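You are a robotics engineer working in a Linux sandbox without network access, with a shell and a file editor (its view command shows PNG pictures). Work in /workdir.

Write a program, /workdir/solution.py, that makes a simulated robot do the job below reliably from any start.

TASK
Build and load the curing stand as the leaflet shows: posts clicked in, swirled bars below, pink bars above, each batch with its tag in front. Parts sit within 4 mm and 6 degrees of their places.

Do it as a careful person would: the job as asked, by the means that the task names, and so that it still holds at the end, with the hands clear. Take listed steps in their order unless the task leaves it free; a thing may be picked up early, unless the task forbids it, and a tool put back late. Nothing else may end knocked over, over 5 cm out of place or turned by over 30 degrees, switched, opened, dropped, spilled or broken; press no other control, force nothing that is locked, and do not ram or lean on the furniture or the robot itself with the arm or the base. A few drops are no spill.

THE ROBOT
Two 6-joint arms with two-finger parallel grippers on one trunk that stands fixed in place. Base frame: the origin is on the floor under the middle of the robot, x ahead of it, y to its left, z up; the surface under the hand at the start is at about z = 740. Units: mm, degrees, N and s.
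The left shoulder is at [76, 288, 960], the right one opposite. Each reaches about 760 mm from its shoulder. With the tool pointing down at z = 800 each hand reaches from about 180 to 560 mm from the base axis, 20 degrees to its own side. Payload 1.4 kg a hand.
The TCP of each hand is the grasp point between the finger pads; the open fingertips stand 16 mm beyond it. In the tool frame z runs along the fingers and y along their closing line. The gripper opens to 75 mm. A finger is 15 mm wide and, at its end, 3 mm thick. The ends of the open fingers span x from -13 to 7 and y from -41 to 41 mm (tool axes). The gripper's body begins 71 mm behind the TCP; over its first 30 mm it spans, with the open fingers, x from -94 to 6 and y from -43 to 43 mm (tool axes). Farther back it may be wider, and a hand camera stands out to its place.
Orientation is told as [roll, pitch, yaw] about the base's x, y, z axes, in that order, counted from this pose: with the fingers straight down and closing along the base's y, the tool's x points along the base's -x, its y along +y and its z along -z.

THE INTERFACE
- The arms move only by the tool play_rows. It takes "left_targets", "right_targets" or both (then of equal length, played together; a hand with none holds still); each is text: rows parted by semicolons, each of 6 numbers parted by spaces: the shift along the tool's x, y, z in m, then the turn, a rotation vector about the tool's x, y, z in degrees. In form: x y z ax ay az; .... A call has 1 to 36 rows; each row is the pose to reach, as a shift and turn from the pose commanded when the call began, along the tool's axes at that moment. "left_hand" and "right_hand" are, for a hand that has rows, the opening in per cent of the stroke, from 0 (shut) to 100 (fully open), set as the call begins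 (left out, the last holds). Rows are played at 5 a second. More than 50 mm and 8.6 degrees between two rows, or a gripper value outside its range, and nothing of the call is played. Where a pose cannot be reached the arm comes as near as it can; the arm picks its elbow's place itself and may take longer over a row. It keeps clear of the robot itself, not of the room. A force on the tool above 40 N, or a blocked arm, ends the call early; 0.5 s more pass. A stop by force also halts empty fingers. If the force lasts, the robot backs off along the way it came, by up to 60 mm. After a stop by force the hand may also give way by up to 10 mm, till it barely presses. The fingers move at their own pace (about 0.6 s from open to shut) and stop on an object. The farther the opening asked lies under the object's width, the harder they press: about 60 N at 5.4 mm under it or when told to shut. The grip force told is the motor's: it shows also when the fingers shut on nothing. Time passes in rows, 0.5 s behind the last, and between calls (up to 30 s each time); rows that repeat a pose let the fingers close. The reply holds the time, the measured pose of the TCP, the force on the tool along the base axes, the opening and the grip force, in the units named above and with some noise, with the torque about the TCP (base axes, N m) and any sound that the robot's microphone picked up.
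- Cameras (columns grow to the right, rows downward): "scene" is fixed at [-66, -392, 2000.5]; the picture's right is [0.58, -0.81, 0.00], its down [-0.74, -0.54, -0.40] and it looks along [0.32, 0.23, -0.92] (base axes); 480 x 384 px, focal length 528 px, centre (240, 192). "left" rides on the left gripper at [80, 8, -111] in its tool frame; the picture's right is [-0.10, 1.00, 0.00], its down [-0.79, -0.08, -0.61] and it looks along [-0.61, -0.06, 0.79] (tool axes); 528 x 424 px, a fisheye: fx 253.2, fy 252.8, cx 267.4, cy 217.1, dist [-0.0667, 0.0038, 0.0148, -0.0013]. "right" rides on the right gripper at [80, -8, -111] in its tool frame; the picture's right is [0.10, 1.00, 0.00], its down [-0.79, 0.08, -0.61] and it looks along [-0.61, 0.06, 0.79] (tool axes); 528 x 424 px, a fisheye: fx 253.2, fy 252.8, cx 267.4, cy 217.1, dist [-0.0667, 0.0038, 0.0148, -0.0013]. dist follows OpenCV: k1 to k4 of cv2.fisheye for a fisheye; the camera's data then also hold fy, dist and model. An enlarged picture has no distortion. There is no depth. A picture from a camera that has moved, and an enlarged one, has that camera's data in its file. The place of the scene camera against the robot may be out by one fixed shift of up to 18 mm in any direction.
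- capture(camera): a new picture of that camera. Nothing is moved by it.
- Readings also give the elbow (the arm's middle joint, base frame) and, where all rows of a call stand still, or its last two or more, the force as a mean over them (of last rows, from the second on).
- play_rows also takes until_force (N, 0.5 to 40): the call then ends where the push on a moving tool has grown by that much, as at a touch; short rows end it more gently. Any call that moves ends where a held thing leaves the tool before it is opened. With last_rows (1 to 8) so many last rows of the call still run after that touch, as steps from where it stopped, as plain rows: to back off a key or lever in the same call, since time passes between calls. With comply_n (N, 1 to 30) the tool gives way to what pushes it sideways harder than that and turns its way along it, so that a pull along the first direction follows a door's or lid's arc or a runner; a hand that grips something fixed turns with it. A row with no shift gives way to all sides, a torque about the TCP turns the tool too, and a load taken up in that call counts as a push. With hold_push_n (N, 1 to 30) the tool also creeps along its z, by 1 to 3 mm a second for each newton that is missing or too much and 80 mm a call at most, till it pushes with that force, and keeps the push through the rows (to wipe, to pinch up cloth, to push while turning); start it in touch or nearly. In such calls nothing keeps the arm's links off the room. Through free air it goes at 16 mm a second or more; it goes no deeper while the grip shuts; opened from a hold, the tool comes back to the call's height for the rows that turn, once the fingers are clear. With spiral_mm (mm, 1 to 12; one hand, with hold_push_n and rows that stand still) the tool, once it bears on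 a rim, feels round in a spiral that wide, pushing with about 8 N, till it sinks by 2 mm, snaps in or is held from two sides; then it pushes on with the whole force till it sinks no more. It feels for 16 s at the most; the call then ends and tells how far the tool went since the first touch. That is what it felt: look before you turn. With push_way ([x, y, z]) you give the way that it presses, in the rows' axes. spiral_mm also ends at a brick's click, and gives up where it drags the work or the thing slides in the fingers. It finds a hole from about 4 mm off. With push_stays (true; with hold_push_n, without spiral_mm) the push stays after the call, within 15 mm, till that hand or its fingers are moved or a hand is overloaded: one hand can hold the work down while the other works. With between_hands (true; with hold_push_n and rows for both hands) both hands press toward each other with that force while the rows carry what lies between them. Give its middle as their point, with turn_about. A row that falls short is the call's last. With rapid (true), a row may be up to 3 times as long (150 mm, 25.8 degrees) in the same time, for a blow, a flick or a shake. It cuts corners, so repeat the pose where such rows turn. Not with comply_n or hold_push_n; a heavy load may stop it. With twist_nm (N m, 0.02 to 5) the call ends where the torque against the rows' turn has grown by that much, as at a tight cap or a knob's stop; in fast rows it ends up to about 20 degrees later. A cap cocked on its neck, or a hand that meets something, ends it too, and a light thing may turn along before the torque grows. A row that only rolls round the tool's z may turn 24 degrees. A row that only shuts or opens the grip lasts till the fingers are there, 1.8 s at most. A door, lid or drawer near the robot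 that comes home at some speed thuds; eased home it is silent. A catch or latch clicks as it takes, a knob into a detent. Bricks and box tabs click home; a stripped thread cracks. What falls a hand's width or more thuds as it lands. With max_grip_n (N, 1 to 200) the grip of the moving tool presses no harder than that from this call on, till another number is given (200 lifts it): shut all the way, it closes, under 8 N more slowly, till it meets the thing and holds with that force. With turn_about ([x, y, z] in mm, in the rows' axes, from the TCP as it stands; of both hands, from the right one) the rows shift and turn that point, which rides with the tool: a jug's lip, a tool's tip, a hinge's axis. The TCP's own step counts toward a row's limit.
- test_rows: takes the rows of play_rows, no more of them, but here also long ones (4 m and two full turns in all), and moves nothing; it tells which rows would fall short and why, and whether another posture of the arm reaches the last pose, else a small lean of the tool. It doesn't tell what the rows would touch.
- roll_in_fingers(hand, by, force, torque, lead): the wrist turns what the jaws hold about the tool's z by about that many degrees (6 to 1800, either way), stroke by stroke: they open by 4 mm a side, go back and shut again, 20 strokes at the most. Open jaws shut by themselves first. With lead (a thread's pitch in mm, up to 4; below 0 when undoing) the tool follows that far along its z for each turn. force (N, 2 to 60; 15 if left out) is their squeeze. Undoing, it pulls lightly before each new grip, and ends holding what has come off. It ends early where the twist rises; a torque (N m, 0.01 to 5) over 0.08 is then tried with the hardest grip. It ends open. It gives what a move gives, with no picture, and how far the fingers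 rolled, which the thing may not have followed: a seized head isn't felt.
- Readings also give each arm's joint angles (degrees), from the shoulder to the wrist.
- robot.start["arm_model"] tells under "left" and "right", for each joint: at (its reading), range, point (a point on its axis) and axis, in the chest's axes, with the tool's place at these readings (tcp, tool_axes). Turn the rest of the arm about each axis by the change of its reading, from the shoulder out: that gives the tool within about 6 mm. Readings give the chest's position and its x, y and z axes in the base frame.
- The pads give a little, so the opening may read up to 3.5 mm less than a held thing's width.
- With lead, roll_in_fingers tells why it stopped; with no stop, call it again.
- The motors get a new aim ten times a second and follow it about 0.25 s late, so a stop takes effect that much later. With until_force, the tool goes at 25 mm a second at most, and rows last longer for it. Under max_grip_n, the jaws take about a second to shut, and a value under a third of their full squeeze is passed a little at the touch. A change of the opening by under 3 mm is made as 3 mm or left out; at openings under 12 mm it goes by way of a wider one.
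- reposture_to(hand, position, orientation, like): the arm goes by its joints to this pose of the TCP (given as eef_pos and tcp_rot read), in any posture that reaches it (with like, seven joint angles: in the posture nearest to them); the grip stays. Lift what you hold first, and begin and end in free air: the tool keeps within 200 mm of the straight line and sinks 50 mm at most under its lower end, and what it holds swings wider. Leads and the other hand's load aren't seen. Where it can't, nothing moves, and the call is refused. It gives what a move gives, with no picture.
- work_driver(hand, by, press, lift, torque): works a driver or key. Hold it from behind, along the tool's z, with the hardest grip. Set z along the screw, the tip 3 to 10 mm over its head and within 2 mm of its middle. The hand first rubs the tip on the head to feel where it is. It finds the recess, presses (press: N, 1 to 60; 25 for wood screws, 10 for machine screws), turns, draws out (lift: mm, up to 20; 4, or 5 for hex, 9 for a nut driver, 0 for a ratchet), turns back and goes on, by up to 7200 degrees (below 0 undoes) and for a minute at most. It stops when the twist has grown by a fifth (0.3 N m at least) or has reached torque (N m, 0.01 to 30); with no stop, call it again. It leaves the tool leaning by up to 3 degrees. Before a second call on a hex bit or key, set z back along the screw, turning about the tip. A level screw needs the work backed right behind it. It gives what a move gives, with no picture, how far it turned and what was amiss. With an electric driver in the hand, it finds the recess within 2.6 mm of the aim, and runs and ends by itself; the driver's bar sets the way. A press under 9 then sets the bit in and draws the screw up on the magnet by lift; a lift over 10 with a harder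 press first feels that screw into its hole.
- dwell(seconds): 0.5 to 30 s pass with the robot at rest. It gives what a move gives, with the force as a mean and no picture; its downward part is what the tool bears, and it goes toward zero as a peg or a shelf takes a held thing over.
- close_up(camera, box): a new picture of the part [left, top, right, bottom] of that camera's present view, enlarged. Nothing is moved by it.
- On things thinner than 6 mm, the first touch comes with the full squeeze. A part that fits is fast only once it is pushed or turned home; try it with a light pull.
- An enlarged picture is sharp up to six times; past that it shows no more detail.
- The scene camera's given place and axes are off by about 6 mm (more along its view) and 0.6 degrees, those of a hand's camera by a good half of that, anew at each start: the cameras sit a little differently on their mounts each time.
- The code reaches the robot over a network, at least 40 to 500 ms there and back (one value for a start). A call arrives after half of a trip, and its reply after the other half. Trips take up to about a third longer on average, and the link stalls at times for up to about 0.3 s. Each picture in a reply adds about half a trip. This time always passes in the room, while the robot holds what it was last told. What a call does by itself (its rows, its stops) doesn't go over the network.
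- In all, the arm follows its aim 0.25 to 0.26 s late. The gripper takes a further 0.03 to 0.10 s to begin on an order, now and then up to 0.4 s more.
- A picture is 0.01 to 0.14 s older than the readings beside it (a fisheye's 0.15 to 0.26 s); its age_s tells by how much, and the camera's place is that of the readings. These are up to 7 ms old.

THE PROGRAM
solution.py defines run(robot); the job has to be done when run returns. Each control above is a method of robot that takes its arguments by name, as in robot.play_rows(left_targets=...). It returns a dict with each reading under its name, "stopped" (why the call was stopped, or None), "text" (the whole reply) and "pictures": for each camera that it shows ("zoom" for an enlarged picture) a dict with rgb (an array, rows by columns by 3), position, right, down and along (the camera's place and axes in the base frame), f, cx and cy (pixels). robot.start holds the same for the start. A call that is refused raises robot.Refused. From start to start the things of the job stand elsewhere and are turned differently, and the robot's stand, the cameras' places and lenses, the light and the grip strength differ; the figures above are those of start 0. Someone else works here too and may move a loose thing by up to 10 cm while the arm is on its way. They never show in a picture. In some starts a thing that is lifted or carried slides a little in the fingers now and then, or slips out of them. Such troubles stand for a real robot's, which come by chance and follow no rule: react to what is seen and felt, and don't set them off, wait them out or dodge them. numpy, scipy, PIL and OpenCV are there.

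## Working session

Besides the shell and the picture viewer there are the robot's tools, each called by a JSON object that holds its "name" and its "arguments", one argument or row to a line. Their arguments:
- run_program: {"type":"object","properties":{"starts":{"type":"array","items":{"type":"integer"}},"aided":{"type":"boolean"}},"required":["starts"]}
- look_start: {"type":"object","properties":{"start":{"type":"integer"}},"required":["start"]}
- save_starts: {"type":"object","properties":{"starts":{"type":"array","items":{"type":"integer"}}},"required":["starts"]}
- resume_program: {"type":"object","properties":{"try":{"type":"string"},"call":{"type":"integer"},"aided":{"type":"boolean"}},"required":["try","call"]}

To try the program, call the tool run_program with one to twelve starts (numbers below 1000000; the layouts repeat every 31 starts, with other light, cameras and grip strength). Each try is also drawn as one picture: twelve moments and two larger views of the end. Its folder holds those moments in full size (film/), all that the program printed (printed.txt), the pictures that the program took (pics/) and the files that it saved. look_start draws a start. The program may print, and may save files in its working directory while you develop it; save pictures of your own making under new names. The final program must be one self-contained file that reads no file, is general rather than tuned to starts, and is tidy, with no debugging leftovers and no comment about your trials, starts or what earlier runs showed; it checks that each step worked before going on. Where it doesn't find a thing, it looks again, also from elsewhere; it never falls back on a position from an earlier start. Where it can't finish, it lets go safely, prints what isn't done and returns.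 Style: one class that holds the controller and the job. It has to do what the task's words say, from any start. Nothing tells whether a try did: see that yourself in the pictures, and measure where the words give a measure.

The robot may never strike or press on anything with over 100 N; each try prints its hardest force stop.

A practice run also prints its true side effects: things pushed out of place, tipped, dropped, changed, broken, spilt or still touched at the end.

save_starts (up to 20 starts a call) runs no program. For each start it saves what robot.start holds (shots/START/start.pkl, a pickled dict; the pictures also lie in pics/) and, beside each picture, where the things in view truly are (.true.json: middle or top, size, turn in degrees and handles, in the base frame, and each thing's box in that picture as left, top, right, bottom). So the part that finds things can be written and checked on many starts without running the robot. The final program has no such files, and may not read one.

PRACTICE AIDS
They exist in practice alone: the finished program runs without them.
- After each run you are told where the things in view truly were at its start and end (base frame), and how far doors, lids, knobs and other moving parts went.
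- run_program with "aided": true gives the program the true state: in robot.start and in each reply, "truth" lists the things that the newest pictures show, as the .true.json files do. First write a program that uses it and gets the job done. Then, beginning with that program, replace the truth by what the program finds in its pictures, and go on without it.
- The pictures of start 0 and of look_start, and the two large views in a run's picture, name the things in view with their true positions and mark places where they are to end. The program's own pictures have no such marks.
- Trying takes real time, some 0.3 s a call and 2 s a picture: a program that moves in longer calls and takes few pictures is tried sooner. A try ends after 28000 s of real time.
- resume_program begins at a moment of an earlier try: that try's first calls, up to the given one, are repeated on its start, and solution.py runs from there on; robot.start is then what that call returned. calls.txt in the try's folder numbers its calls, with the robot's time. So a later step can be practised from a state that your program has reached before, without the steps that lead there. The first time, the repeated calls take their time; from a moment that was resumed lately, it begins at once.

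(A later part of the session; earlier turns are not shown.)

```bash
cd /workdir; diff -r parts_bak19 parts; cat tdrop2.py
```

```text
diff -r parts_bak19/b_models.py parts/b_models.py
151a152
> TIPS = np.array([(4.5, 0, 16), (-9, 0, 16)]) - PAD      # the corners of the fingertips, seen from there
163,164c164,166
< SOAPS = ('swirled bar', 'pink bar')
< # A fallen bar is a kind of its own, with z upward and y between the faces by which it can be taken.
---
> SOAPS, TAGS = ('swirled bar', 'pink bar'), ('swirl tag', 'rose tag')
> # A fallen bar or tag is a kind of its own, with z upward and y between the faces by which it can be taken.
> # A flat tag has its top edge at +x.
168c170
<          'swirl tag': np.array([(-TAG, TAG)]), 'rose tag': np.array([(-TAG, TAG)]),
---
>          **{posture + tag: np.array([(-half, half)]) for tag in TAGS for posture, half in (('', TAG), ('flat ', TAG[::-1]))},
358a361,372
>     return None
> 
> 
> def tag_kind(colours):
>     """Which tag has a face of these colours, if any."""
>     if len(colours) < 20:
>         return None
>     red, green, blue = np.log(np.percentile(colours, 75, axis=0).clip(1))
>     if blue - green > 0.1 and red - green > 0.2:
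>         return 'rose tag'
>     if 0.05 < green - blue < 0.3 and abs(red - green) < 0.1:
>         return 'swirl tag'
diff -r parts_bak19/c_seeing.py parts/c_seeing.py
30c30
<                 slack=np.array([0.3, 0.35, 2.5, 1.5, 1.5, 0.5]), spread=np.array([1.5, 1.5, 0.3, 0.3, 0.5, 1.5]),
---
>                 slack=np.array([0.3, 0.35, 2.5, 1.5, 1.5, 0.5]), spread=np.array([1.5, 1.5, 2, 0.3, 0.5, 1.5]),
33,34c33,36
< FACE_STYLE = Bag(**{**vars(TAG_STYLE), 'width': 3, 'force': 10, 'room': 4})      # a tag held by its faces, not by its edges
< PARKED_STYLE = Bag(**{**vars(TAG_STYLE), 'spread': np.array([1.5, 1.5, 2, 0.3, 0.5, 1.5])})      # a tag far from any landmark
---
> RACKED_STYLE = Bag(**{**vars(TAG_STYLE), 'spread': np.array([1.5, 1.5, 0.3, 0.3, 0.5, 1.5])})      # a tag in the rack
> FACE_STYLE = Bag(**{**vars(RACKED_STYLE), 'width': 3, 'force': 10, 'room': 4})    # a tag held by its faces, not by its edges
> FLAT_TAG_STYLE = Bag(**{**vars(TAG_STYLE), 'height': -TAG[0], 'foot': TAG[0], 'room': -1.5,
>                         'play': np.array([1.5, 0.4, 1, 1, 2, 0.4])})
45,46c47,48
<           'swirl tag': TAG_STYLE, 'rose tag': TAG_STYLE, 'post': POST_STYLE,
<           'bottom shelf': SHELF_STYLE, 'green shelf': SHELF_STYLE}
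---
>           **{posture + tag: style for tag in TAGS for posture, style in zip(POSTURES, (TAG_STYLE, FLAT_TAG_STYLE))},
>           'post': POST_STYLE, 'bottom shelf': SHELF_STYLE, 'green shelf': SHELF_STYLE}
459a462,467
>     def print_side(self, views, T):
>         """How much darker the big print makes a flat tag toward its +x than toward its -x."""
>         bands = [lattice((x - 3, -16, TAG[0]), (x + 3, 16, TAG[0]), 2) for x in (-9, 9)]
>         shades = [[self.colours([view], T, band).mean(1) for band in bands] for view in views]
>         return np.median([np.log(back.mean() / front.mean()) for back, front in shades if len(back) and len(front)] or 0)
> 
468c476,477
<             votes = [soap_kind(self.colours([view], T, top)) for view in views] if 'bar' in kind else [kind]
---
>             judge = soap_kind if 'bar' in kind else tag_kind
>             votes = [kind] if kind in TAGS else [judge(self.colours([view], T, top)) for view in views]
diff -r parts_bak19/e_job.py parts/e_job.py
103c103
<         last, views, name, loose = part.T, [], plain(part.kind), (2.5, 2.5, 4, 6, 4, 2.5)
---
>         last, views, name, loose, propped = part.T, [], plain(part.kind), (2.5, 2.5, 4, 6, 4, 2.5), (4, 4, 5, 10, 10, 4)
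106c106
<         kinds = [posture + name for posture in POSTURES] if name in SOAPS else [name] * (name != 'post')
---
>         kinds = [posture + name for posture in POSTURES if posture + name in BOXES and name != 'post']
111c111,114
<             grounds += [(kind, self.table, TABLE + 9, (4, 4, 5, 10, 10, 4)) for kind in kinds]
---
>             grounds += [(kind, self.table, TABLE + 9, propped) for kind in kinds]
>         if name in TAGS:
>             tops = [TABLE + 2 * RACK[2]] + [shelf.T[2, 3] + POCKET_FLOOR + 2 * BAR[2] for shelf in (self.bottom, self.green)]
>             grounds += [(name, self.rack, tops[0], loose)] + [(kinds[1], self.table, z, propped) for z in tops]
128c131,132
<                 return self.set_at(part, base, T)
---
>                 reverse = part.style is FLAT_TAG_STYLE and self.print_side(views, T) < 0
>                 return self.set_at(part, base, T @ pose(R=rz(180 * reverse)))
164c168
<         for kind, seat in zip(('swirl tag', 'rose tag'), seats):
---
>         for kind, seat in zip(TAGS, seats):
diff -r parts_bak19/f_job.py parts/f_job.py
27a28,34
>         if part.style is FLAT_TAG_STYLE:        # the fingertips go down to the ground; only the top edge may come up
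>             if abs(goal[2, 0]) < 0.5:
>                 ways = product((0, 9, -9), (20, 10, 30, 0, 38, -10), (0, 180))
>             else:
>                 ways = [(8, 45, 180), (8, -35, 0)] * int(goal[2, 0] > 0)
>             return [(hand, 0, 0, grasp(tilt, (x, 0, -min(TIPS @ tool_turn(0, tilt)[2])), yaw), 0)
>                     for (x, tilt, yaw), hand in product(ways, hands)]
29,30c36,37
<             return [(hand, 0, 0, grasp(tilt), lean) for lean, tilt, hand in
<                     product((3, -3, 9, -9) if awkward else (0, 6, -6), (20, 25, 15, 30, 32.5, 35, 40), hands)]
---
>             return [(hand, flip, 0, grasp(tilt), lean) for flip, lean, tilt, hand in
>                     product((0, 180), (3, -3, 9, -9) if awkward else (0, 6, -6), (20, 25, 15, 30, 32.5, 35, 40), hands)]
227a235,236
>         if style is FLAT_TAG_STYLE:
>             self.swing(hand, min(offset(self.true_pose(hand), pick())[2], 0) - 2)
393a403,404
>         if tag.style is not FACE_STYLE:
>             return
481c492
<         elif 'tag' in part.kind:
---
>         elif part.style is FACE_STYLE or part.style is FLAT_TAG_STYLE and seat[2, 0] > 0.5:
540a552
>         level = [back @ pose(p + (0, 0, high), rz(yaw)) for p, yaw in product(chosen, (90, -90) if 'tag' in bar.kind else (0,))]
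542c554
<                 or self.plan([bar], self.table, *(back @ pose(p + (0, 0, high)) for p in chosen)))
---
>                 or self.plan([bar], self.table, *level))
561a574,578
>     def next_tag(self, tag, base):
>         if tag.style is FLAT_TAG_STYLE:
>             return self.righting(tag)
>         return self.aside(tag) if base is self.table else self.plan([tag], base, pose((SLOT_X, 0, SLOT_FLOOR + TAG[2])))
> 
625,626c642,644
<         bottom, green, slot = self.bottom, self.green, pose((SLOT_X, 0, SLOT_FLOOR + TAG[2]))
<         swirl_tag, rose_tag = self.of_kind('swirl tag'), self.of_kind('rose tag')
---
>         bottom, green = self.bottom, self.green
>         swirl_tag, rose_tag = (self.of_kind(kind)[0] for kind in TAGS)
>         swirl_tag.style, rose_tag.style = RACKED_STYLE, FACE_STYLE
630c648
<         self.fill('swirl tag', lambda: self.plan(swirl_tag, bottom, slot))
---
>         self.fill('swirl tag', lambda: self.next_tag(swirl_tag, bottom))
632,634c650,651
<         rose_tag[0].style = FACE_STYLE
<         self.fill('rose tag', lambda: self.aside(rose_tag[0]), lambda tag: tag.base is self.table)
<         rose_tag[0].style = PARKED_STYLE
---
>         self.fill('rose tag', lambda: self.next_tag(rose_tag, self.table), lambda tag: tag.base is self.table and tag.kind in TAGS)
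>         rose_tag.style = TAG_STYLE
638c655
<         self.fill('rose tag', lambda: self.plan(rose_tag, green, slot))
---
>         self.fill('rose tag', lambda: self.next_tag(rose_tag, green))
import sys,time; sys.path.insert(0,'/workdir')
from tdrop import *
from dev import draw
from multiprocessing import Pool
cv2.setNumThreads(1)
def one(c):
    run,kind,ckn,ns,p=c
    j=load(run,ns[-1])[0]; vs=[load(run,n)[1] for n in ns]; log=[]; j.note=lambda *w: log.append(w)
    ck=pickle.load(open('/workdir/runs/%s/ck%04d_dropped.pkl'%(run,ckn),'rb'))
    tag=[q for q in j.parts if q.kind==kind][0]; old=[q for q in ck['parts'] if q.kind==kind][0]
    tag.T=old.T; tag.base=None; tag.style=FACE_STYLE if 'rose' in kind else RACKED_STYLE
    j.views_round=lambda *a: iter(vs); t=time.time(); out='%s %s: '%(run[9:],kind)
    try:
        j.refind_part(tag,vs[0].hand); w=log[-1]
        out+='%s %.2f %s tilt %.0f side %.2f (%.0fs)'%(tag.kind,w[2],tag.T[:3,3].round(),np.degrees(np.arccos(tag.T[2,2])),j.print_side(vs,tag.T),time.time()-t); t=time.time()
        if len(sys.argv)>1:
            pl=j.next_tag(tag,j.table if 'rose' in kind else j.bottom); w=log[-1]
            out+=' PLAN %s (%.0fs)'%('%s tilt %.0f spare %s up %.0f to %s'%(w[3],w[8],w[16],pl.seat[2,0],(pl.base.T@pl.seat)[:2,3].round()) if pl else None,time.time()-t)
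    except Trouble as e: out+='NOT FOUND %s (%.0fs)'%([(w[1][:4],round(w[2],2)) for w in log],time.time()-t)
    v=vs[0]; u=pixels_of(v,np.r_[p[:2],760.] if tag.T is None else tag.T[:3,3]); u=np.clip(u,(75,75),(453,349)).astype(int)
    j.parts=[q for q in j.parts]; im=draw(j,v)
    if tag.T is not None and 'flat' in tag.kind: cv2.circle(im,tuple((2*pixels_of(v,apply(tag.T,(18,0,1.5)))).astype(int).tolist()),4,(0,255,0),-1)
    im=im[2*u[1]-150:2*u[1]+150,2*u[0]-150:2*u[0]+150].copy(); cv2.putText(im,run[9:]+' '+tag.kind,(3,14),0,.5,(0,255,255))
    print(out,flush=True); return im
if __name__=='__main__':
    ims=Pool(2).map(one,list(cases()),1)
    cv2.imwrite('v/m.jpg',np.vstack([np.hstack(ims[k:k+6]) for k in range(0,24,6)]))
```

View /workdir/v/m.jpg

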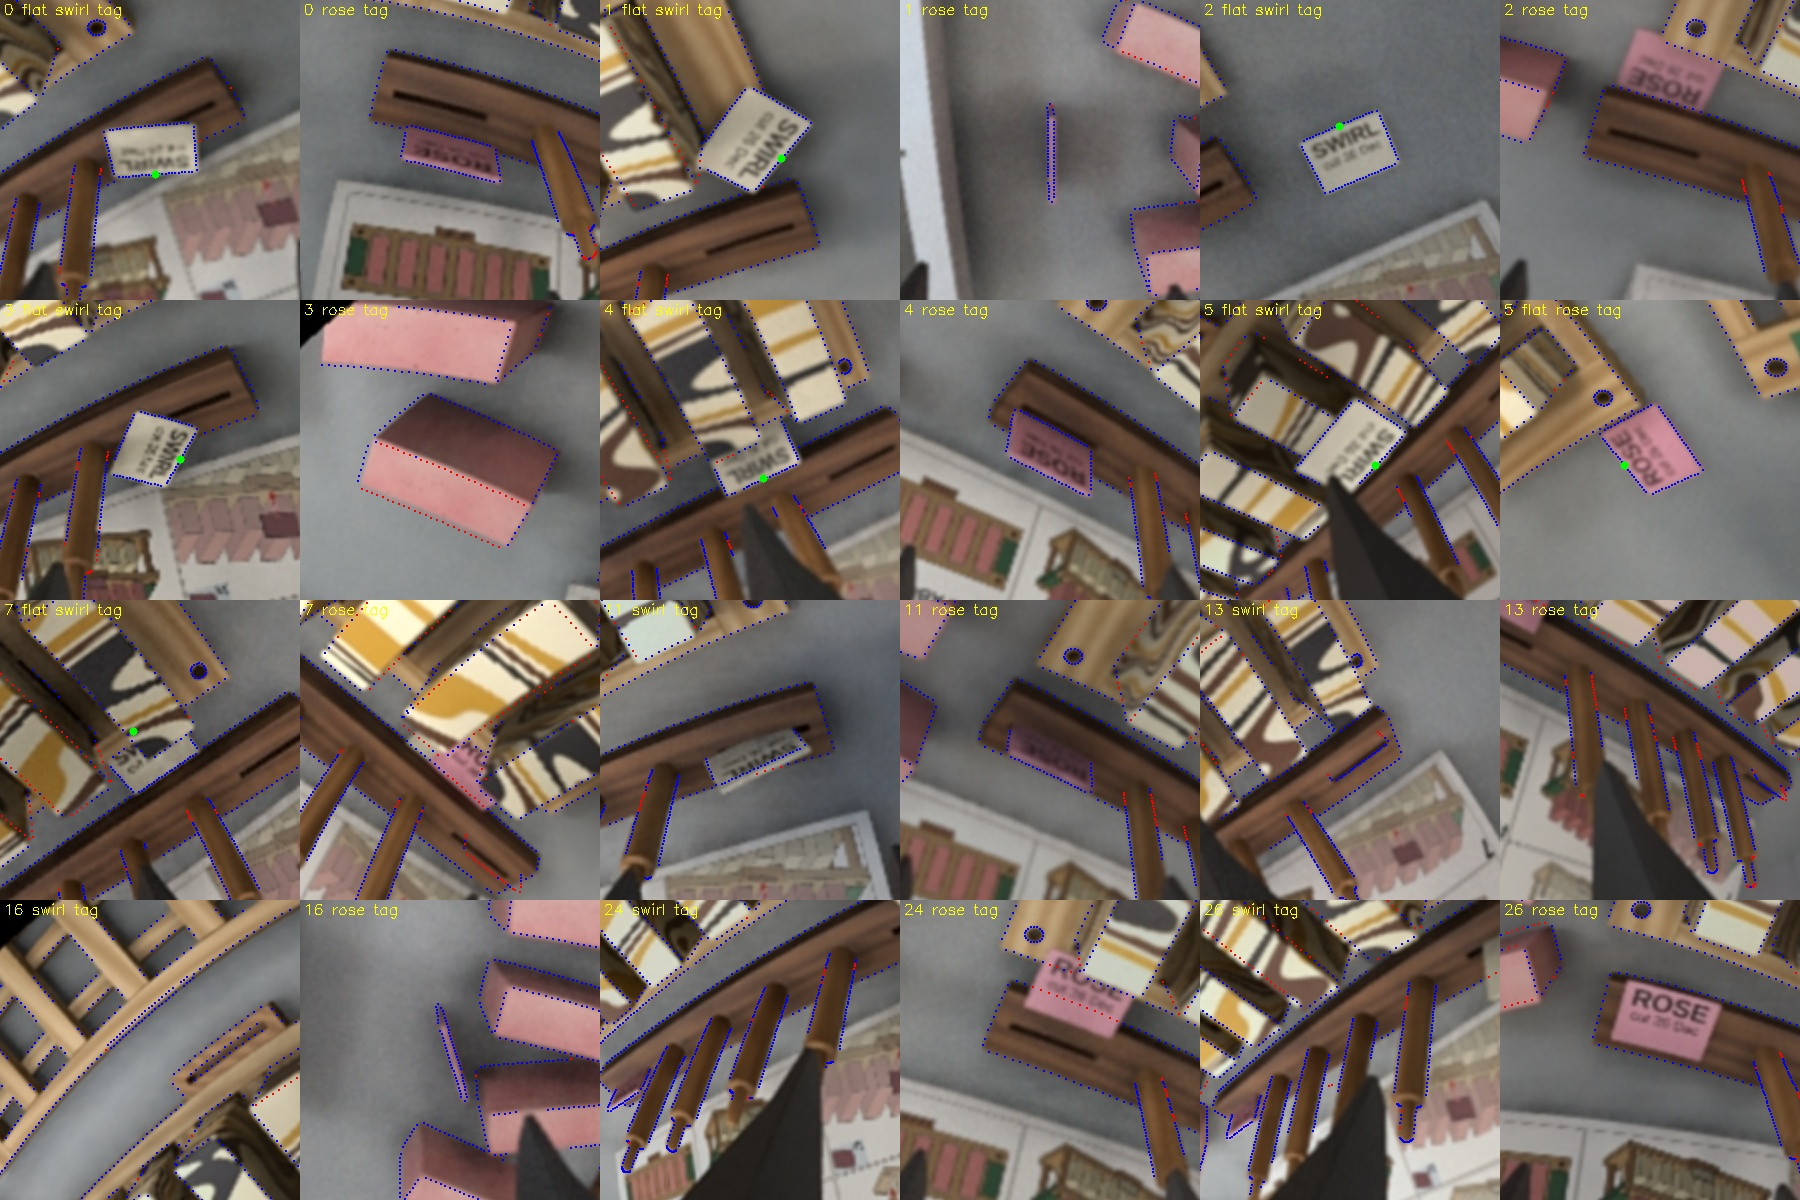

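```bash
cd /workdir; cat parts/f_job.py
```

```text
    # ------------------------------------------------------------ planning a transfer

    def grasps(self, part, goal, awkward):
        """Ways to hold a part, the likeliest first; awkward ones (1 or 2) are off its middle, by the fingertips or steep.

        Each gives the hand, the part's turn at the pick and at the goal (it looks the same either way),
        the tool's pose in the part's frame, and how far the tool leans sideways at the pick."""
        def grasp(tilt, shift=(0, 0, 0), yaw=0):
            R = tool_turn(yaw, tilt)
            return pose(np.array([0, 0, part.style.height]) + shift - R @ PAD, R)

        def bearing(hand, T):
            return np.degrees(np.arctan2(*(T[:3, 3] - shoulder(hand))[1::-1])) - heading(T)

        hands = sorted(SIDE, key=lambda hand: -SIDE[hand] * (part.T[1, 3] + goal[1, 3]))
        if part.kind == 'post':
            swings = (0, 25, -25, 50, -50)
            return [(hand, bearing(hand, part.T) + a, bearing(hand, goal) + b, grasp(tilt), 0)
                    for tilt, hand, b, a in product((43, 50) if awkward else (15, 22, 29, 36), hands, swings, swings)]
        if part.style is SHELF_STYLE:
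            way = np.sign(part.T[0, 0])
            return [(hand, 0, 0, grasp(tilt, (0, 48 * way * SIDE[hand] if awkward else 0, 0), 90 - 90 * way), 0)
                    for tilt, hand in product((10, 5, 15, 0, 20, -5, -12, -20), hands)]
        if part.style is FACE_STYLE:
            end, tilts = np.sign(part.seat[1, 3]), (40, 45, 10, 0) if awkward == 2 else (25, 20, 30, 35)
            return [(hand, 0, 0, grasp(tilt, (0, 15 * end, 0), -90 * end), lean * end)
                    for lean, tilt, hand in product((15, 18) if awkward else (0, 3, 6, 9, 12), tilts, hands)]
        if part.style is FLAT_TAG_STYLE:        # the fingertips go down to the ground; only the top edge may come up
            if abs(goal[2, 0]) < 0.5:
                ways = product((0, 9, -9), (20, 10, 30, 0, 38, -10), (0, 180))
            else:
                ways = [(8, 45, 180), (8, -35, 0)] * int(goal[2, 0] > 0)
            return [(hand, 0, 0, grasp(tilt, (x, 0, -min(TIPS @ tool_turn(0, tilt)[2])), yaw), 0)
                    for (x, tilt, yaw), hand in product(ways, hands)]
        if 'tag' in part.kind:
            return [(hand, flip, 0, grasp(tilt), lean) for flip, lean, tilt, hand in
                    product((0, 180), (3, -3, 9, -9) if awkward else (0, 6, -6), (20, 25, 15, 30, 32.5, 35, 40), hands)]
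        if awkward == 2 and part.base is not self.table:
            return []
        if awkward < 2 and abs(goal[2, 0]) > 0.5:       # a fallen bar is held near the end that is to come up
            end = goal[2, 0] * (BOXES[part.kind][0, 1, 0] - 20)
            return [(hand, flip, 0, grasp(tilt, (end, 0, 0)), lean) for lean, tilt, hand, flip in
                    product((7, -7, 12, -12) if awkward else (0,), (45, 50, 40) if end < 0 else (-30, -35, -25), hands, (0, 180))]
        higher = 9 if awkward and part.style is not FLAT_STYLE else 0
        shifts, tilts = [(x, 0, higher) for x in (0, -20, 20, -31, 31)[:1 + 2 * awkward]], (10, 20, 0, 28, -10, 35)
        if awkward == 2:
            hands.sort(key=lambda hand: -SIDE[hand] * part.T[1, 3])
            return [(hand, flip, 0, grasp(tilt, shift), lean) for hand, lean, shift, tilt, flip in
                    product(hands, (17, -17, 21, -21), shifts, tilts, (0, 180))]
        return [(hand, flip, 0, grasp(tilt, shift), lean) for lean, shift, tilt, hand, flip in
                product((0, 7, -7, 14, -14), shifts, tilts, hands, (0, 180))]

    def in_reach(self, plan, spare):
        """Whether the arm reaches both ends of a plan with that much to spare."""
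        pick, place, entry = self.ends(plan)
        return all(self.reaches(plan.hand, tool, margin + spare) for tool, margin in (
            (pick, 2), (place, 4), (entry, 3), (raised(pick, plan.part.style.clear), -1), (raised(entry, 15), 1)))

    def ends(self, plan):
        """The tool's poses at the pick, at the seat and at the seat's mouth; a brushing grasp only draws its bar out."""
        if plan.brushing:
            return (plan.part.T @ plan.taking,) * 3
        return (plan.part.T @ plan.taking, plan.base.T @ plan.seat @ plan.grasp,
                plan.base.T @ self.mouth(plan.part.kind, plan.seat) @ plan.grasp)

    @staticmethod
    def leeway(plan, opening):
        """How far fingers so wide open stay from the part as they pass it, and from its neighbours."""
        points, itself = hand_points(opening), solids([(plan.part.T, BOXES[plan.part.kind])])
        tools = [raised(plan.part.T @ plan.taking, z) for z in (0, 10, 20)]
        return (min(gap(apply(T, points[points[:, 2] > 12] if plan.brushing else points), itself) for T in tools),
                gap(apply(tools[0], points[points[:, 2] > -55]), plan.others))

    def fits(self, plan, spare):
        """Whether the hand has room at both ends of a plan, with that much to spare."""
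        style = plan.part.style
        openings, berth = (plan.opening, style.width + 8, style.width), max(spare - style.room, 0)
        rooms = (self.clearance(plan.hand, raised(T, z), hand_points(opening), plan.others, berth)
                 for T, opening in zip(self.ends(plan), openings) for z in (0, 15, 30))
        return (self.leeway(plan, plan.opening)[0] >= min(2.2 + spare / 3, 3.8, style.room)
                and all(room >= min(spare, style.room) for room in rooms))

    def in_sight(self, plan):
        """Whether the camera will see a tag that it has to stand up."""
        eye, T = (self.ends(plan)[1] @ self.mount[plan.hand])[:3, 3], plan.base.T @ plan.seat
        return all(gap(np.linspace(apply(T, (0, y, -10)), eye, 30), plan.others) > plan.spare + 2 for y in (-20, 20))

    def feasible(self, plan):
        """Whether a plan can be carried out; it is given the opening that leaves the fingers most leeway."""
        part, ends = plan.part, self.ends(plan)[:2]
        if (any(joint_margin(joints(plan.hand, T)) < -12 for T in ends)
                or any(np.allclose(plan.taking, T) for T in part.failed) or not self.in_reach(plan, plan.reach)
                or part.style is FACE_STYLE and not self.in_sight(plan)):
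            return False
        for plan.opening in sorted(np.minimum(part.style.width + OPENINGS, 75), key=lambda wide: -min(self.leeway(plan, wide))):
            if self.fits(plan, plan.spare):
                start, goal = (raised(T, part.style.depth + 10) for T in ends)
                carried = self.loaded_hand(part, inv(plan.grasp))
                return plan.brushing or self.route(plan.hand, start, goal, carried, plan.others) is not None
        return False

    def plan(self, parts, base, *seats, demands=DEMANDS):
        """A way to bring one of the parts to one of the seats on the base, with room to spare if there is any; else None."""
        for (reach, spare, awkward), part, seat in product(demands, parts, seats):
            others, brushing = self.obstacles(part), awkward == 2 and 'bar' in part.kind
            for hand, turn, end_turn, grasp, lean in self.grasps(part, base.T @ seat, awkward):
                pivot = apply(grasp, PAD) - (0, 0, 14 * brushing)
                leaning = nudged(pose(pivot), np.r_[0, 0, 0, lean * np.cross(grasp[:3, 1], [0, 0, 1])]) @ pose(-pivot)
                plan = Bag(hand=hand, part=part, base=base, seat=seat @ pose(R=rz(end_turn)), turn=pose(R=rz(turn)), grasp=grasp,
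                           taking=pose(R=rz(turn)) @ leaning @ grasp, reach=reach, spare=spare, others=others, brushing=brushing)
                if self.feasible(plan):
                    self.note('plan', part.kind, part.number, hand, 'turn', turn, end_turn, 'tilt', np.degrees(np.arcsin(grasp[:3, 2] @ np.cross(grasp[:3, 1], [0, 0, 1]))), 'lean', lean, 'at', pivot, 'open', plan.opening, 'spare', spare, self.leeway(plan, plan.opening), 'J3', self.posture(hand, raised(self.ends(plan)[0], part.style.clear))[2])
                    return plan
        return None

    # ------------------------------------------------------------ taking and setting parts

    def follow(self, view, part):
        """Refits a part that stands where it was last seen; False if it is not there."""
        if part.number < len(self.marks):
            return view.support.get(part.kind, 0) > 0.7
        fits, view.tool = [], self.true_pose(view.hand)
        for wide in (1, 3):
            T, support = self.fit([view], part, part.T, part.style.spread * wide)
            self.note('follow', part.kind, part.number, offset(part.T, T), support)
            fits.append((support - 0.02 * (wide - 1), T))
            if support > 0.8:
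                break
        support, T = max(fits, key=lambda fit: fit[0])
        if support <= PROOF[plain(part.kind)]:
            return False
        if part.base is self.rack:      # its seat there is known, so the fit serves this view alone
            part.T = T
        else:
            self.set_at(part, part.base, T)
        return True

    def approach(self, plan):
        """Looks at the part from just above it; False if the plan no longer suits what is seen."""
        hand, part, style = plan.hand, plan.part, plan.part.style
        self.travel(hand, raised(part.T @ plan.taking, style.clear), plan.opening)
        view = self.look(hand)
        if not self.follow(view, part):
            part.failed.append(plan.taking)
            raise Trouble('the %s is not where it was' % part.kind, part)
        for other in self.parts:
            if (other is not part and other.T is not None and other.base is self.table
                    and np.linalg.norm(offset(other.T, part.T)[:3]) < 90):
                self.follow(view, other)
        plan.others = self.obstacles(part)
        astray = np.linalg.norm(offset(view.tool, raised(part.T @ plan.taking, style.clear))[:3])
        return astray < 12 and self.in_reach(plan, 0.6 * min(plan.reach, 5)) and self.fits(plan, 0.6 * min(plan.spare, 5))

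    def check_grip(self, view, part, hanging):
        """Refits the held part: as a rule it has hardly moved; else it has turned or, if it hangs free, slid down."""
        play, start, best = part.style.play, view.tool @ part.grip, 0.5
        wide = np.maximum(3 * play, (4, 0, 0, 0, 6, 0))
        for slide, spread, enough in ((0, play, 1), (6, play, 0.88), (12, play, 0.88), (0, wide, 0.6), (10, wide, 0.6)):
            if best < enough and (hanging or not slide):
                T, support = self.fit([view], part, raised(start, -slide), spread, apply(view.tool, PAD))
                if support > best + 0.07:
                    self.note('grip', part.kind, offset(start, T), support)
                    part.grip, best = inv(view.tool) @ T, support

    def sight(self, view, part, base, hanging=False):
        """Measures the held part and its base in one view; gives the base's pose as the tool's readings would have it."""
        view.tool = self.true_pose(part.hand)
        self.check_grip(view, part, hanging)
        under = self.fit([view], base, base.T, (1.5, 1.5, 2, 0.3, 0.3, 0.3))[0]
        if part.style.narrow:
            close, start, pad = self.enlarged(view, self.foot(part)), view.tool @ part.grip, apply(view.tool, PAD)
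            T, support = self.fit([close], part, start, part.style.fine, pad)
            for shift in part.style.mixups if support < 0.8 else ():
                loose = np.maximum(part.style.fine, (1.5, 0, 1.5, 0, 1.5, 0) if part.kind == 'post' else (0, 0, 0, 0, 3, 0))
                other, share = self.fit([close], part, start @ pose(shift), loose, pad)
                T, support = (other, share) if share > support + 0.12 else (T, support)
            under = self.fit([close], base, under, (0.3, 0.3, 0.03, 0.01, 0.01, 0.02))[0]
            self.note('close', offset(view.tool @ part.grip, T), offset(base.T, under)[:3], support)
            self.zoomed(close, part, T, base, under)
            part.grip = inv(view.tool) @ T
        return under

    def gauge(self, tag):
        """Measures where a tag sits across the fingers, which its pick leaves in more doubt than the slot allows."""
        view = self.capture(tag.hand)
        self.check_grip(view, tag, True)
        close, start, pad = self.enlarged(view, self.foot(tag)), view.tool @ tag.grip, apply(view.tool, PAD)
        fits = [self.fit([close], tag, start @ pose(shift), (2, 0.3, 2, 1.5, 1.5, 1.5), pad)
                for shift in [(0, 0, 0)] + tag.style.mixups]
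        T, support = max(fits, key=lambda fit: fit[1])
        self.note('gauge', offset(start, T), support)
        if support > 0.8:
            tag.grip = inv(view.tool) @ T

    def zoomed(self, *a):
        pass

    def foot(self, part):
        return apply(self.true_pose(part.hand) @ part.grip, (0, 0, -part.style.foot))

    def poise(self, plan, shift):
        """Brings the fingers over the part; where they have little leeway, a look shows whether they have come there."""
        hand, part = plan.hand, plan.part
        for _ in range(3):
            before = self.reading(hand)
            self.trim(hand, shift @ part.T @ plan.taking, 1.5 * GRASP_SLACK)
            if min(self.leeway(plan, plan.opening)) > 7.5 or np.linalg.norm(offset(before, self.reading(hand))[:2]) < 0.5:
                break
            if not self.follow(self.look(hand), part):
                raise Trouble('the %s is not where it was' % part.kind, part)
            self.note('poise', offset(shift @ part.T @ plan.taking, self.true_pose(hand)))
        if np.linalg.norm(offset(shift @ part.T @ plan.taking, self.true_pose(hand))[:2]) > 5:
            part.failed.append(plan.taking)
            raise Trouble('the hand does not come to rest over the %s' % part.kind, part)

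    def take(self, plan):
        hand, part, style, aside = plan.hand, plan.part, plan.part.style, np.zeros(3)

        def pick(height=0.0):
            return raised(part.T @ plan.taking, height)

        for _ in range(3):
            self.poise(plan, pose(aside + (0, 0, style.clear)))
            self.glide(hand, [raised(self.true_pose(hand), pick()[2, 3] - self.true_pose(hand)[2, 3])], 15)
            miss, across = offset(pick(), self.true_pose(hand)), unit(pick()[:3, 1] * [1, 1, 0])
            if miss[2] < 9:
                break
            self.note('BLOCKED', miss)
            aside = across * np.clip((aside - 0.6 * miss[:3]) @ across, -3, 3)
            self.glide(hand, [pose(aside) @ pick(style.clear)], 15)
        else:
            part.failed.append(plan.taking)
            raise Trouble('the fingers do not pass the %s' % part.kind, part)
        self.trim(hand, pick(), GRASP_SLACK, pulses=5)
        if style is FLAT_TAG_STYLE:
            self.swing(hand, min(offset(self.true_pose(hand), pick())[2], 0) - 2)
        self.note('at grasp', offset(pick(), self.true_pose(hand)))
        step = offset(inv(plan.taking) @ plan.turn, inv(self.true_pose(hand)) @ part.T @ plan.turn) * [1, 0, 1, 0, 1, 0]
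< truncated lines 239-397 >
        self.travel(hand, raised(self.table.T @ seat, 16) @ inv(tag.grip))
        for height in (8, 1.5):
            self.look(hand)
            self.trim(hand, raised(self.table.T @ seat, height) @ inv(tag.grip), np.array([4, 4, 1.5, 0.7, 0.7, 3]), pulses=6)
        self.note('stand', self.miss(tag, self.table.T @ seat), self.reply[hand + '_wrist_force'])
        if tag.style is not FACE_STYLE:
            return
        for _ in range(6):
            self.set_fingers(hand, CAGE)
            self.play(hand, [self.aim[hand]] * 3)
            view = self.capture(hand)
            close = self.enlarged(view, self.foot(tag))
            T, support = self.fit([close], tag, view.tool @ tag.grip, (1, 1, 1.5, 0.5, 2, 0.5), self.foot(tag))
            self.note('cage', self.opening(hand), offset(view.tool @ tag.grip, T), np.degrees(T[2, 0]), support)
            if support > 0.7 and abs(T[2, 0]) < np.radians(1.3):
                return
            self.set_fingers(hand, 0)
        raise Trouble('the %s does not stand' % tag.kind)

    def set_down(self, part, seat):
        """Sets a bar or a shelf down on a level place."""
        hand = part.hand
        self.travel(hand, raised(self.table.T @ seat, 20) @ inv(part.grip))
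        self.check_grip(self.look(hand), part, True)
        self.trim(hand, raised(self.table.T @ seat, 10) @ inv(part.grip), np.array([5, 5, 3, 1.5, 1.5, 3]), pulses=6)
        self.glide(hand, [raised(self.table.T @ seat, -4) @ inv(part.grip)], 6)
        self.note('set down', self.miss(part, self.table.T @ seat), self.reply[hand + '_wrist_force'])

    def lower(self, part, base, seat):
        """Lowers a part that has entered its seat and says whether it has reached the bottom."""
        hand = part.hand
        for beyond in (2, 7):
            self.glide(hand, [raised(base.T @ seat, -beyond) @ inv(part.grip)], 6)
            self.note('down', self.miss(part, base.T @ seat), self.reply[hand + '_wrist_force'])
            if self.miss(part, base.T @ seat)[2] < 1.5:
                break
        miss = self.miss(part, self.sight(self.capture(hand), part, base) @ seat)
        self.note('seen', miss)
        return self.sits(part.kind, miss)

    @staticmethod
    def sits(kind, miss):
        """Whether a part that misses its seat by so much is down in it at every corner."""
        rise = miss[2] + np.radians(np.abs(miss[3:5])) @ BOXES[kind][:, 1, 1::-1].max(0)
        limit = 3.5 if kind == 'green shelf' else 5.5       # smaller parts sink the rest of the way by themselves
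        return -limit < miss[2] and rise < limit and np.linalg.norm(miss[:2]) < 4 and np.abs(miss[3:]).max() < 5

    def let_go(self, part, base, seat):
        """Opens the fingers, draws back and sees whether the part sits in its place."""
        hand, style = part.hand, part.style
        if base is self.table:
            T, across = inv(base.T) @ self.true_pose(hand) @ part.grip, 90
            if abs(seat[2, 0]) > 0.5:
                posture, across = ('tall ', 0) if style is FLAT_STYLE else ('', 90)
                self.rename(part, posture + plain(part.kind))
            seat = pose((*T[:2, 3], seat[2, 3]), rz(heading(T @ pose(R=rz(90))) - across))
        part.hand = part.stripes = None
        self.set_in(part, base, seat)
        self.set_fingers(hand, style.width + (22 if base is self.table else 9))
        if style is SHELF_STYLE:
            self.doubt(part, 5 * LYING, afresh=True)
        self.doubt(self.bottom, LYING)
        self.glide(hand, [raised(self.true_pose(hand), style.clear)], 12)
        view = self.look(hand)
        if part.kind != 'post':
            self.check_seat(view, part)
        part.done = base is not self.table

    def check_seat(self, view, part):
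        """Raises Trouble unless the part is seen in its seat; another pose has to fit clearly better to be believed."""
        fits = [self.fit([view], part, part.T, spread) for spread in ((1, 1, 0.5, 0.5, 1, 1), (2, 2, 4, 4, 4, 3))]
        T, support = max(fits, key=lambda fit: fit[1] + 0.2 * self.sits(part.kind, offset(part.T, fit[0])))
        self.note('result', part.kind, offset(part.T, T), support)
        if support < PROOF[plain(part.kind)] - 0.1:
            raise Trouble('the %s is not seen in its place' % part.kind, part)
        if not self.sits(part.kind, offset(part.T, T)):
            self.set_at(part, part.base, T)
            raise Trouble('the %s sits badly' % part.kind)

    def transfer(self, planner):
        """Carries out what the planner proposes, asking it anew where a close look shows things otherwise."""
        if not self.held(self.task.hand):
            for _ in range(5):
                plan = planner()
                if plan is None:
                    raise Trouble('no arm reaches')
                self.task = plan
                self.checkpoint(plan.part.kind.replace(' ', '_'))
                if self.approach(plan):
                    break
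            self.take(plan)
        part, base, seat = self.task.part, self.task.base, self.task.seat
        if base is not self.table:
            self.put(part, base, seat)
        elif part.style is FACE_STYLE or part.style is FLAT_TAG_STYLE and seat[2, 0] > 0.5:
            self.stand(part, seat)
        else:
            self.set_down(part, seat)
        self.let_go(part, base, seat)

    # ------------------------------------------------------------ the leaflet's steps

    def next_bar(self, shelf, kind):
        """Fills the pockets from the far end; a pocket beyond the first arm's reach is served by way of a nearer one.

        A fallen bar is cleared off a shelf at once; on the table it waits till there is most room."""
        seats, bars = [pose((0, y, POCKET_FLOOR + BAR[2])) for y in POCKETS], self.of_kind(kind)
        fallen = sorted(self.of_kind('tall ' + kind) + self.of_kind('flat ' + kind), key=lambda bar: bar.base is self.table)
        if fallen and fallen[0].base is not self.table:
            return self.righting(fallen[0])
        loose = sorted((bar for bar in bars if not bar.done), key=lambda bar: (bar.base is not shelf, bar.T[0, 3]))
        filled = {np.abs(POCKETS - bar.seat[1, 3]).argmin(): bar for bar in bars if bar.done}
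        side = 1 if kind == BATCH['left'] else -1
        empty = sorted((k for k in range(6) if k not in filled), key=lambda k: side * k)
        passing = [bar for k, bar in filled.items() if side * k > side * empty[0]]
        plan = self.plan(passing + loose, shelf, seats[empty[0]])
        for k in empty[1:]:
            plan = plan or self.plan(loose, shelf, seats[k])
        for bar in fallen:
            plan = plan or self.righting(bar)
        nearest = min(loose + fallen, key=lambda bar: bar.T[0, 3])
        if plan is None and nearest.T[0, 3] < TRUNK_FRONT + 55:
            self.rake(nearest)
        return plan

    def rake(self, bar):
        """Strokes a bar that no grasp fits away from the trunk, with the shut fingertips pressed on its top."""
        hand, others = 'left' if bar.T[1, 3] > 0 else 'right', self.obstacles(bar)
        (x, y, z), far = raised(bar.T, bar.style.foot - 6)[:3, 3], pose((55, 0, 0))
        tools = (pose((max(x, TRUNK_FRONT + berth), y, z), ry(lean) @ tool_turn(yaw * SIDE[hand])) @ pose((2, 0, -16))
                 for berth, lean, yaw in product((9, 12, 16, 20), (15, 20, 25, 30), (0, -30, 30, -60, 60, -90, 90)))
        for near in tools:
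            stroke = [near, far @ near, raised(far @ near, 25), raised(near, 25)]
            if all(self.reaches(hand, T, 3) and self.clearance(hand, T, hand_points(0), others) > 2 for T in stroke):
                self.note('rake', bar.kind, bar.T[:3, 3], heading(bar.T), near[:3, 3], near[:3, 2], heading(near))
                self.travel(hand, stroke[-1])
                self.set_fingers(hand, 0, bar.style.force)
                self.glide(hand, (3 * stroke)[:-1], 8)
                self.set_at(bar, self.table, pose((20, 0, 0)) @ bar.T)
                return self.refind_part(bar, hand)

    def righting(self, bar):
        """A plan to turn a fallen bar over its end onto a free spot, or else to take it there as it lies.

        A flat bar comes to stand tall, a tall one as it should."""
        spots, others = lattice((250, -330, TABLE), (450, 290, TABLE), 50) + (0, self.bottom.T[1, 3], 0), self.neighbours(bar)
        spots = sorted(spots, key=lambda p: 0.03 * np.linalg.norm(p - bar.T[:3, 3]) - gap(p[None], others, 120.0))
        chosen = [spots[0]]
        for p in spots[:20]:
            if len(chosen) < 3 and np.linalg.norm(chosen - p, axis=1).min() > 90:
                chosen.append(p)
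        back, (long, _, high) = inv(self.table.T), BOXES[bar.kind][0, 1]
        turned = [back @ pose(p + (0, 0, long), rz(yaw) @ ry(pitch))
                  for p, pitch, yaw in product(chosen, (90, -90), range(-120, 121, 30))]
        level = [back @ pose(p + (0, 0, high), rz(yaw)) for p, yaw in product(chosen, (90, -90) if 'tag' in bar.kind else (0,))]
        return (self.plan([bar], self.table, *turned, demands=DEMANDS[:8])
                or self.plan([bar], self.table, *level))

    def face_front(self, shelf, other):
        """Turns a shelf round whose holder is at the back; as no wrist turns that far, it is taken anew on the other shelf."""
        home, points = inv(self.table.T) @ shelf.T @ pose((-17, 0, 0), rz(180)), skin((-74, -170, 8), (57, 170, 17), 12)

        def planner():
            places = [pose(other.T[:3, 3] + (x, 0, SHELF_TOP), rz(sign * turn))
                      for turn, x, sign in product(range(15, 36, 5), (0, 20, -20, 32, -32, 42, -42), (1, -1))]
            free = [T for T in places if gap(apply(T, points), self.obstacles(shelf)) > 6 and gap(apply(T, points), ROBOT) > 9]
            return self.plan([shelf], self.table, home) or self.plan([shelf], self.table, *(inv(self.table.T) @ T for T in free))

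        self.fill(shelf.kind, planner, lambda part: part.T[0, 0] > 0 and part.T[2, 3] < TABLE + 8 and part.hand is None)

    def next_post(self):
        posts = self.of_kind('post')
        x, y = HOLES[sum(post.done for post in posts)]
        loose = sorted((post for post in posts if not post.done), key=lambda post: (post.base is self.rack, -y * post.T[1, 3]))
        return self.plan(loose, self.bottom, pose((x, y, SHELF_TOP)))

    def next_tag(self, tag, base):
        if tag.style is FLAT_TAG_STYLE:
            return self.righting(tag)
        return self.aside(tag) if base is self.table else self.plan([tag], base, pose((SLOT_X, 0, SLOT_FLOOR + TAG[2])))

    def aside(self, tag):
        """A plan to stand a tag on the table: where the swirled bars were, or else beyond the pink ones."""
        def spots(xs, ys, yaws):
            return [pose((x, self.bottom.T[1, 3] + y, TABLE + TAG[2]), rz(yaw)) for y, x, yaw in product(ys, xs, yaws)]

        def roominess(T):
            return gap(apply(T, lattice((-25, -35, 0), (25, 35, 30), 10)), self.obstacles(tag), 40.0)

        rows = [spots((x,), range(-380, -345, 5), (-90,)) for x in (*range(355, 500, 20), 335, 315, 295)]
        beyond = sorted((max(row, key=roominess) for row in rows), key=roominess, reverse=True)
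        return self.plan([tag], self.table, *(inv(self.table.T) @ T for T in spots((345, 325), (245,), (0,)) + beyond[:7]))

    def fill(self, kind, planner, finished=lambda part: part.done):
        """Transfers parts till all of a kind are finished; after a mishap it looks and begins the transfer anew."""
        troubles = 0
        for _ in range(30):
            if all(finished(part) for part in self.parts if plain(part.kind) == kind):
                return
            try:
                self.transfer(planner)
            except Trouble as trouble:
                self.note('TROUBLE', trouble)
                self.checkpoint('trouble')
                troubles += 1
                if troubles > 8:
                    raise
                self.recover(trouble.missing)
        raise Trouble('the work on the %ss makes no headway' % kind)

    def recover(self, missing):
        """Draws the working hand up, and looks for what has gone missing."""
        hand, tool = self.task.hand, self.true_pose(self.task.hand)
        for rise in 45, 30, 15:
            if tool[2, 3] + rise < 960 and self.reaches(hand, raised(tool, rise), 0):
                self.glide(hand, [raised(tool, rise)], 12)
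                break
        if missing is None:
            self.look(hand)
        elif missing.number < len(self.marks):
            self.refind_mark(missing, hand)
        else:
            self.refind_part(missing, hand)

    def give_up(self):
        """Sets what is held down where it came from, and takes the hands away."""
        hand, part = self.task.hand, self.held(self.task.hand)
        if part:
            with suppress(Trouble):
                self.travel(hand, raised(self.task.source, part.style.depth + 10))
                self.glide(hand, [self.task.source], 8)
            part.hand = None
            self.set_fingers(hand, part.style.width + 12)
            self.glide(hand, [raised(self.true_pose(hand), part.style.clear)], 12)
        self.rest()

    def rest(self):
        for hand in SIDE:
            self.travel(hand, REST[hand])

    def checkpoint(self, name):
        pass

    def build(self):
        bottom, green = self.bottom, self.green
        swirl_tag, rose_tag = (self.of_kind(kind)[0] for kind in TAGS)
        swirl_tag.style, rose_tag.style = RACKED_STYLE, FACE_STYLE
        self.face_front(bottom, green)
        self.face_front(green, bottom)
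        self.fill('swirled bar', lambda: self.next_bar(bottom, 'swirled bar'))
        self.fill('swirl tag', lambda: self.next_tag(swirl_tag, bottom))
        # The built stand bars the way to the rack, so the rose tag waits on the table for its turn.
        self.fill('rose tag', lambda: self.next_tag(rose_tag, self.table), lambda tag: tag.base is self.table and tag.kind in TAGS)
        rose_tag.style = TAG_STYLE
        self.fill('post', self.next_post)
        self.fill('green shelf', lambda: self.plan([green], bottom, pose((0, 0, SHELF_TOP + POST_BODY))))
        self.fill('pink bar', lambda: self.next_bar(green, 'pink bar'))
        self.fill('rose tag', lambda: self.next_tag(rose_tag, green))
        self.rest()

    def work(self):
        try:
            self.survey()
            self.build()
        except (Trouble, self.robot.Refused) as trouble:
            self.note('GIVEUP', trouble)
            undone = Counter(PARTS) - Counter(part.kind for part in self.parts if part.done)
            listed = ', '.join('%s (%d)' % item for item in undone.items()) or 'nothing'
            print('Stopped because %s. Not in place: %s.' % (trouble, listed))
            with suppress(Trouble, self.robot.Refused):
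                self.give_up()
        else:
            print('The stand is built and loaded.')


def run(robot):
    Job(robot).work()
```

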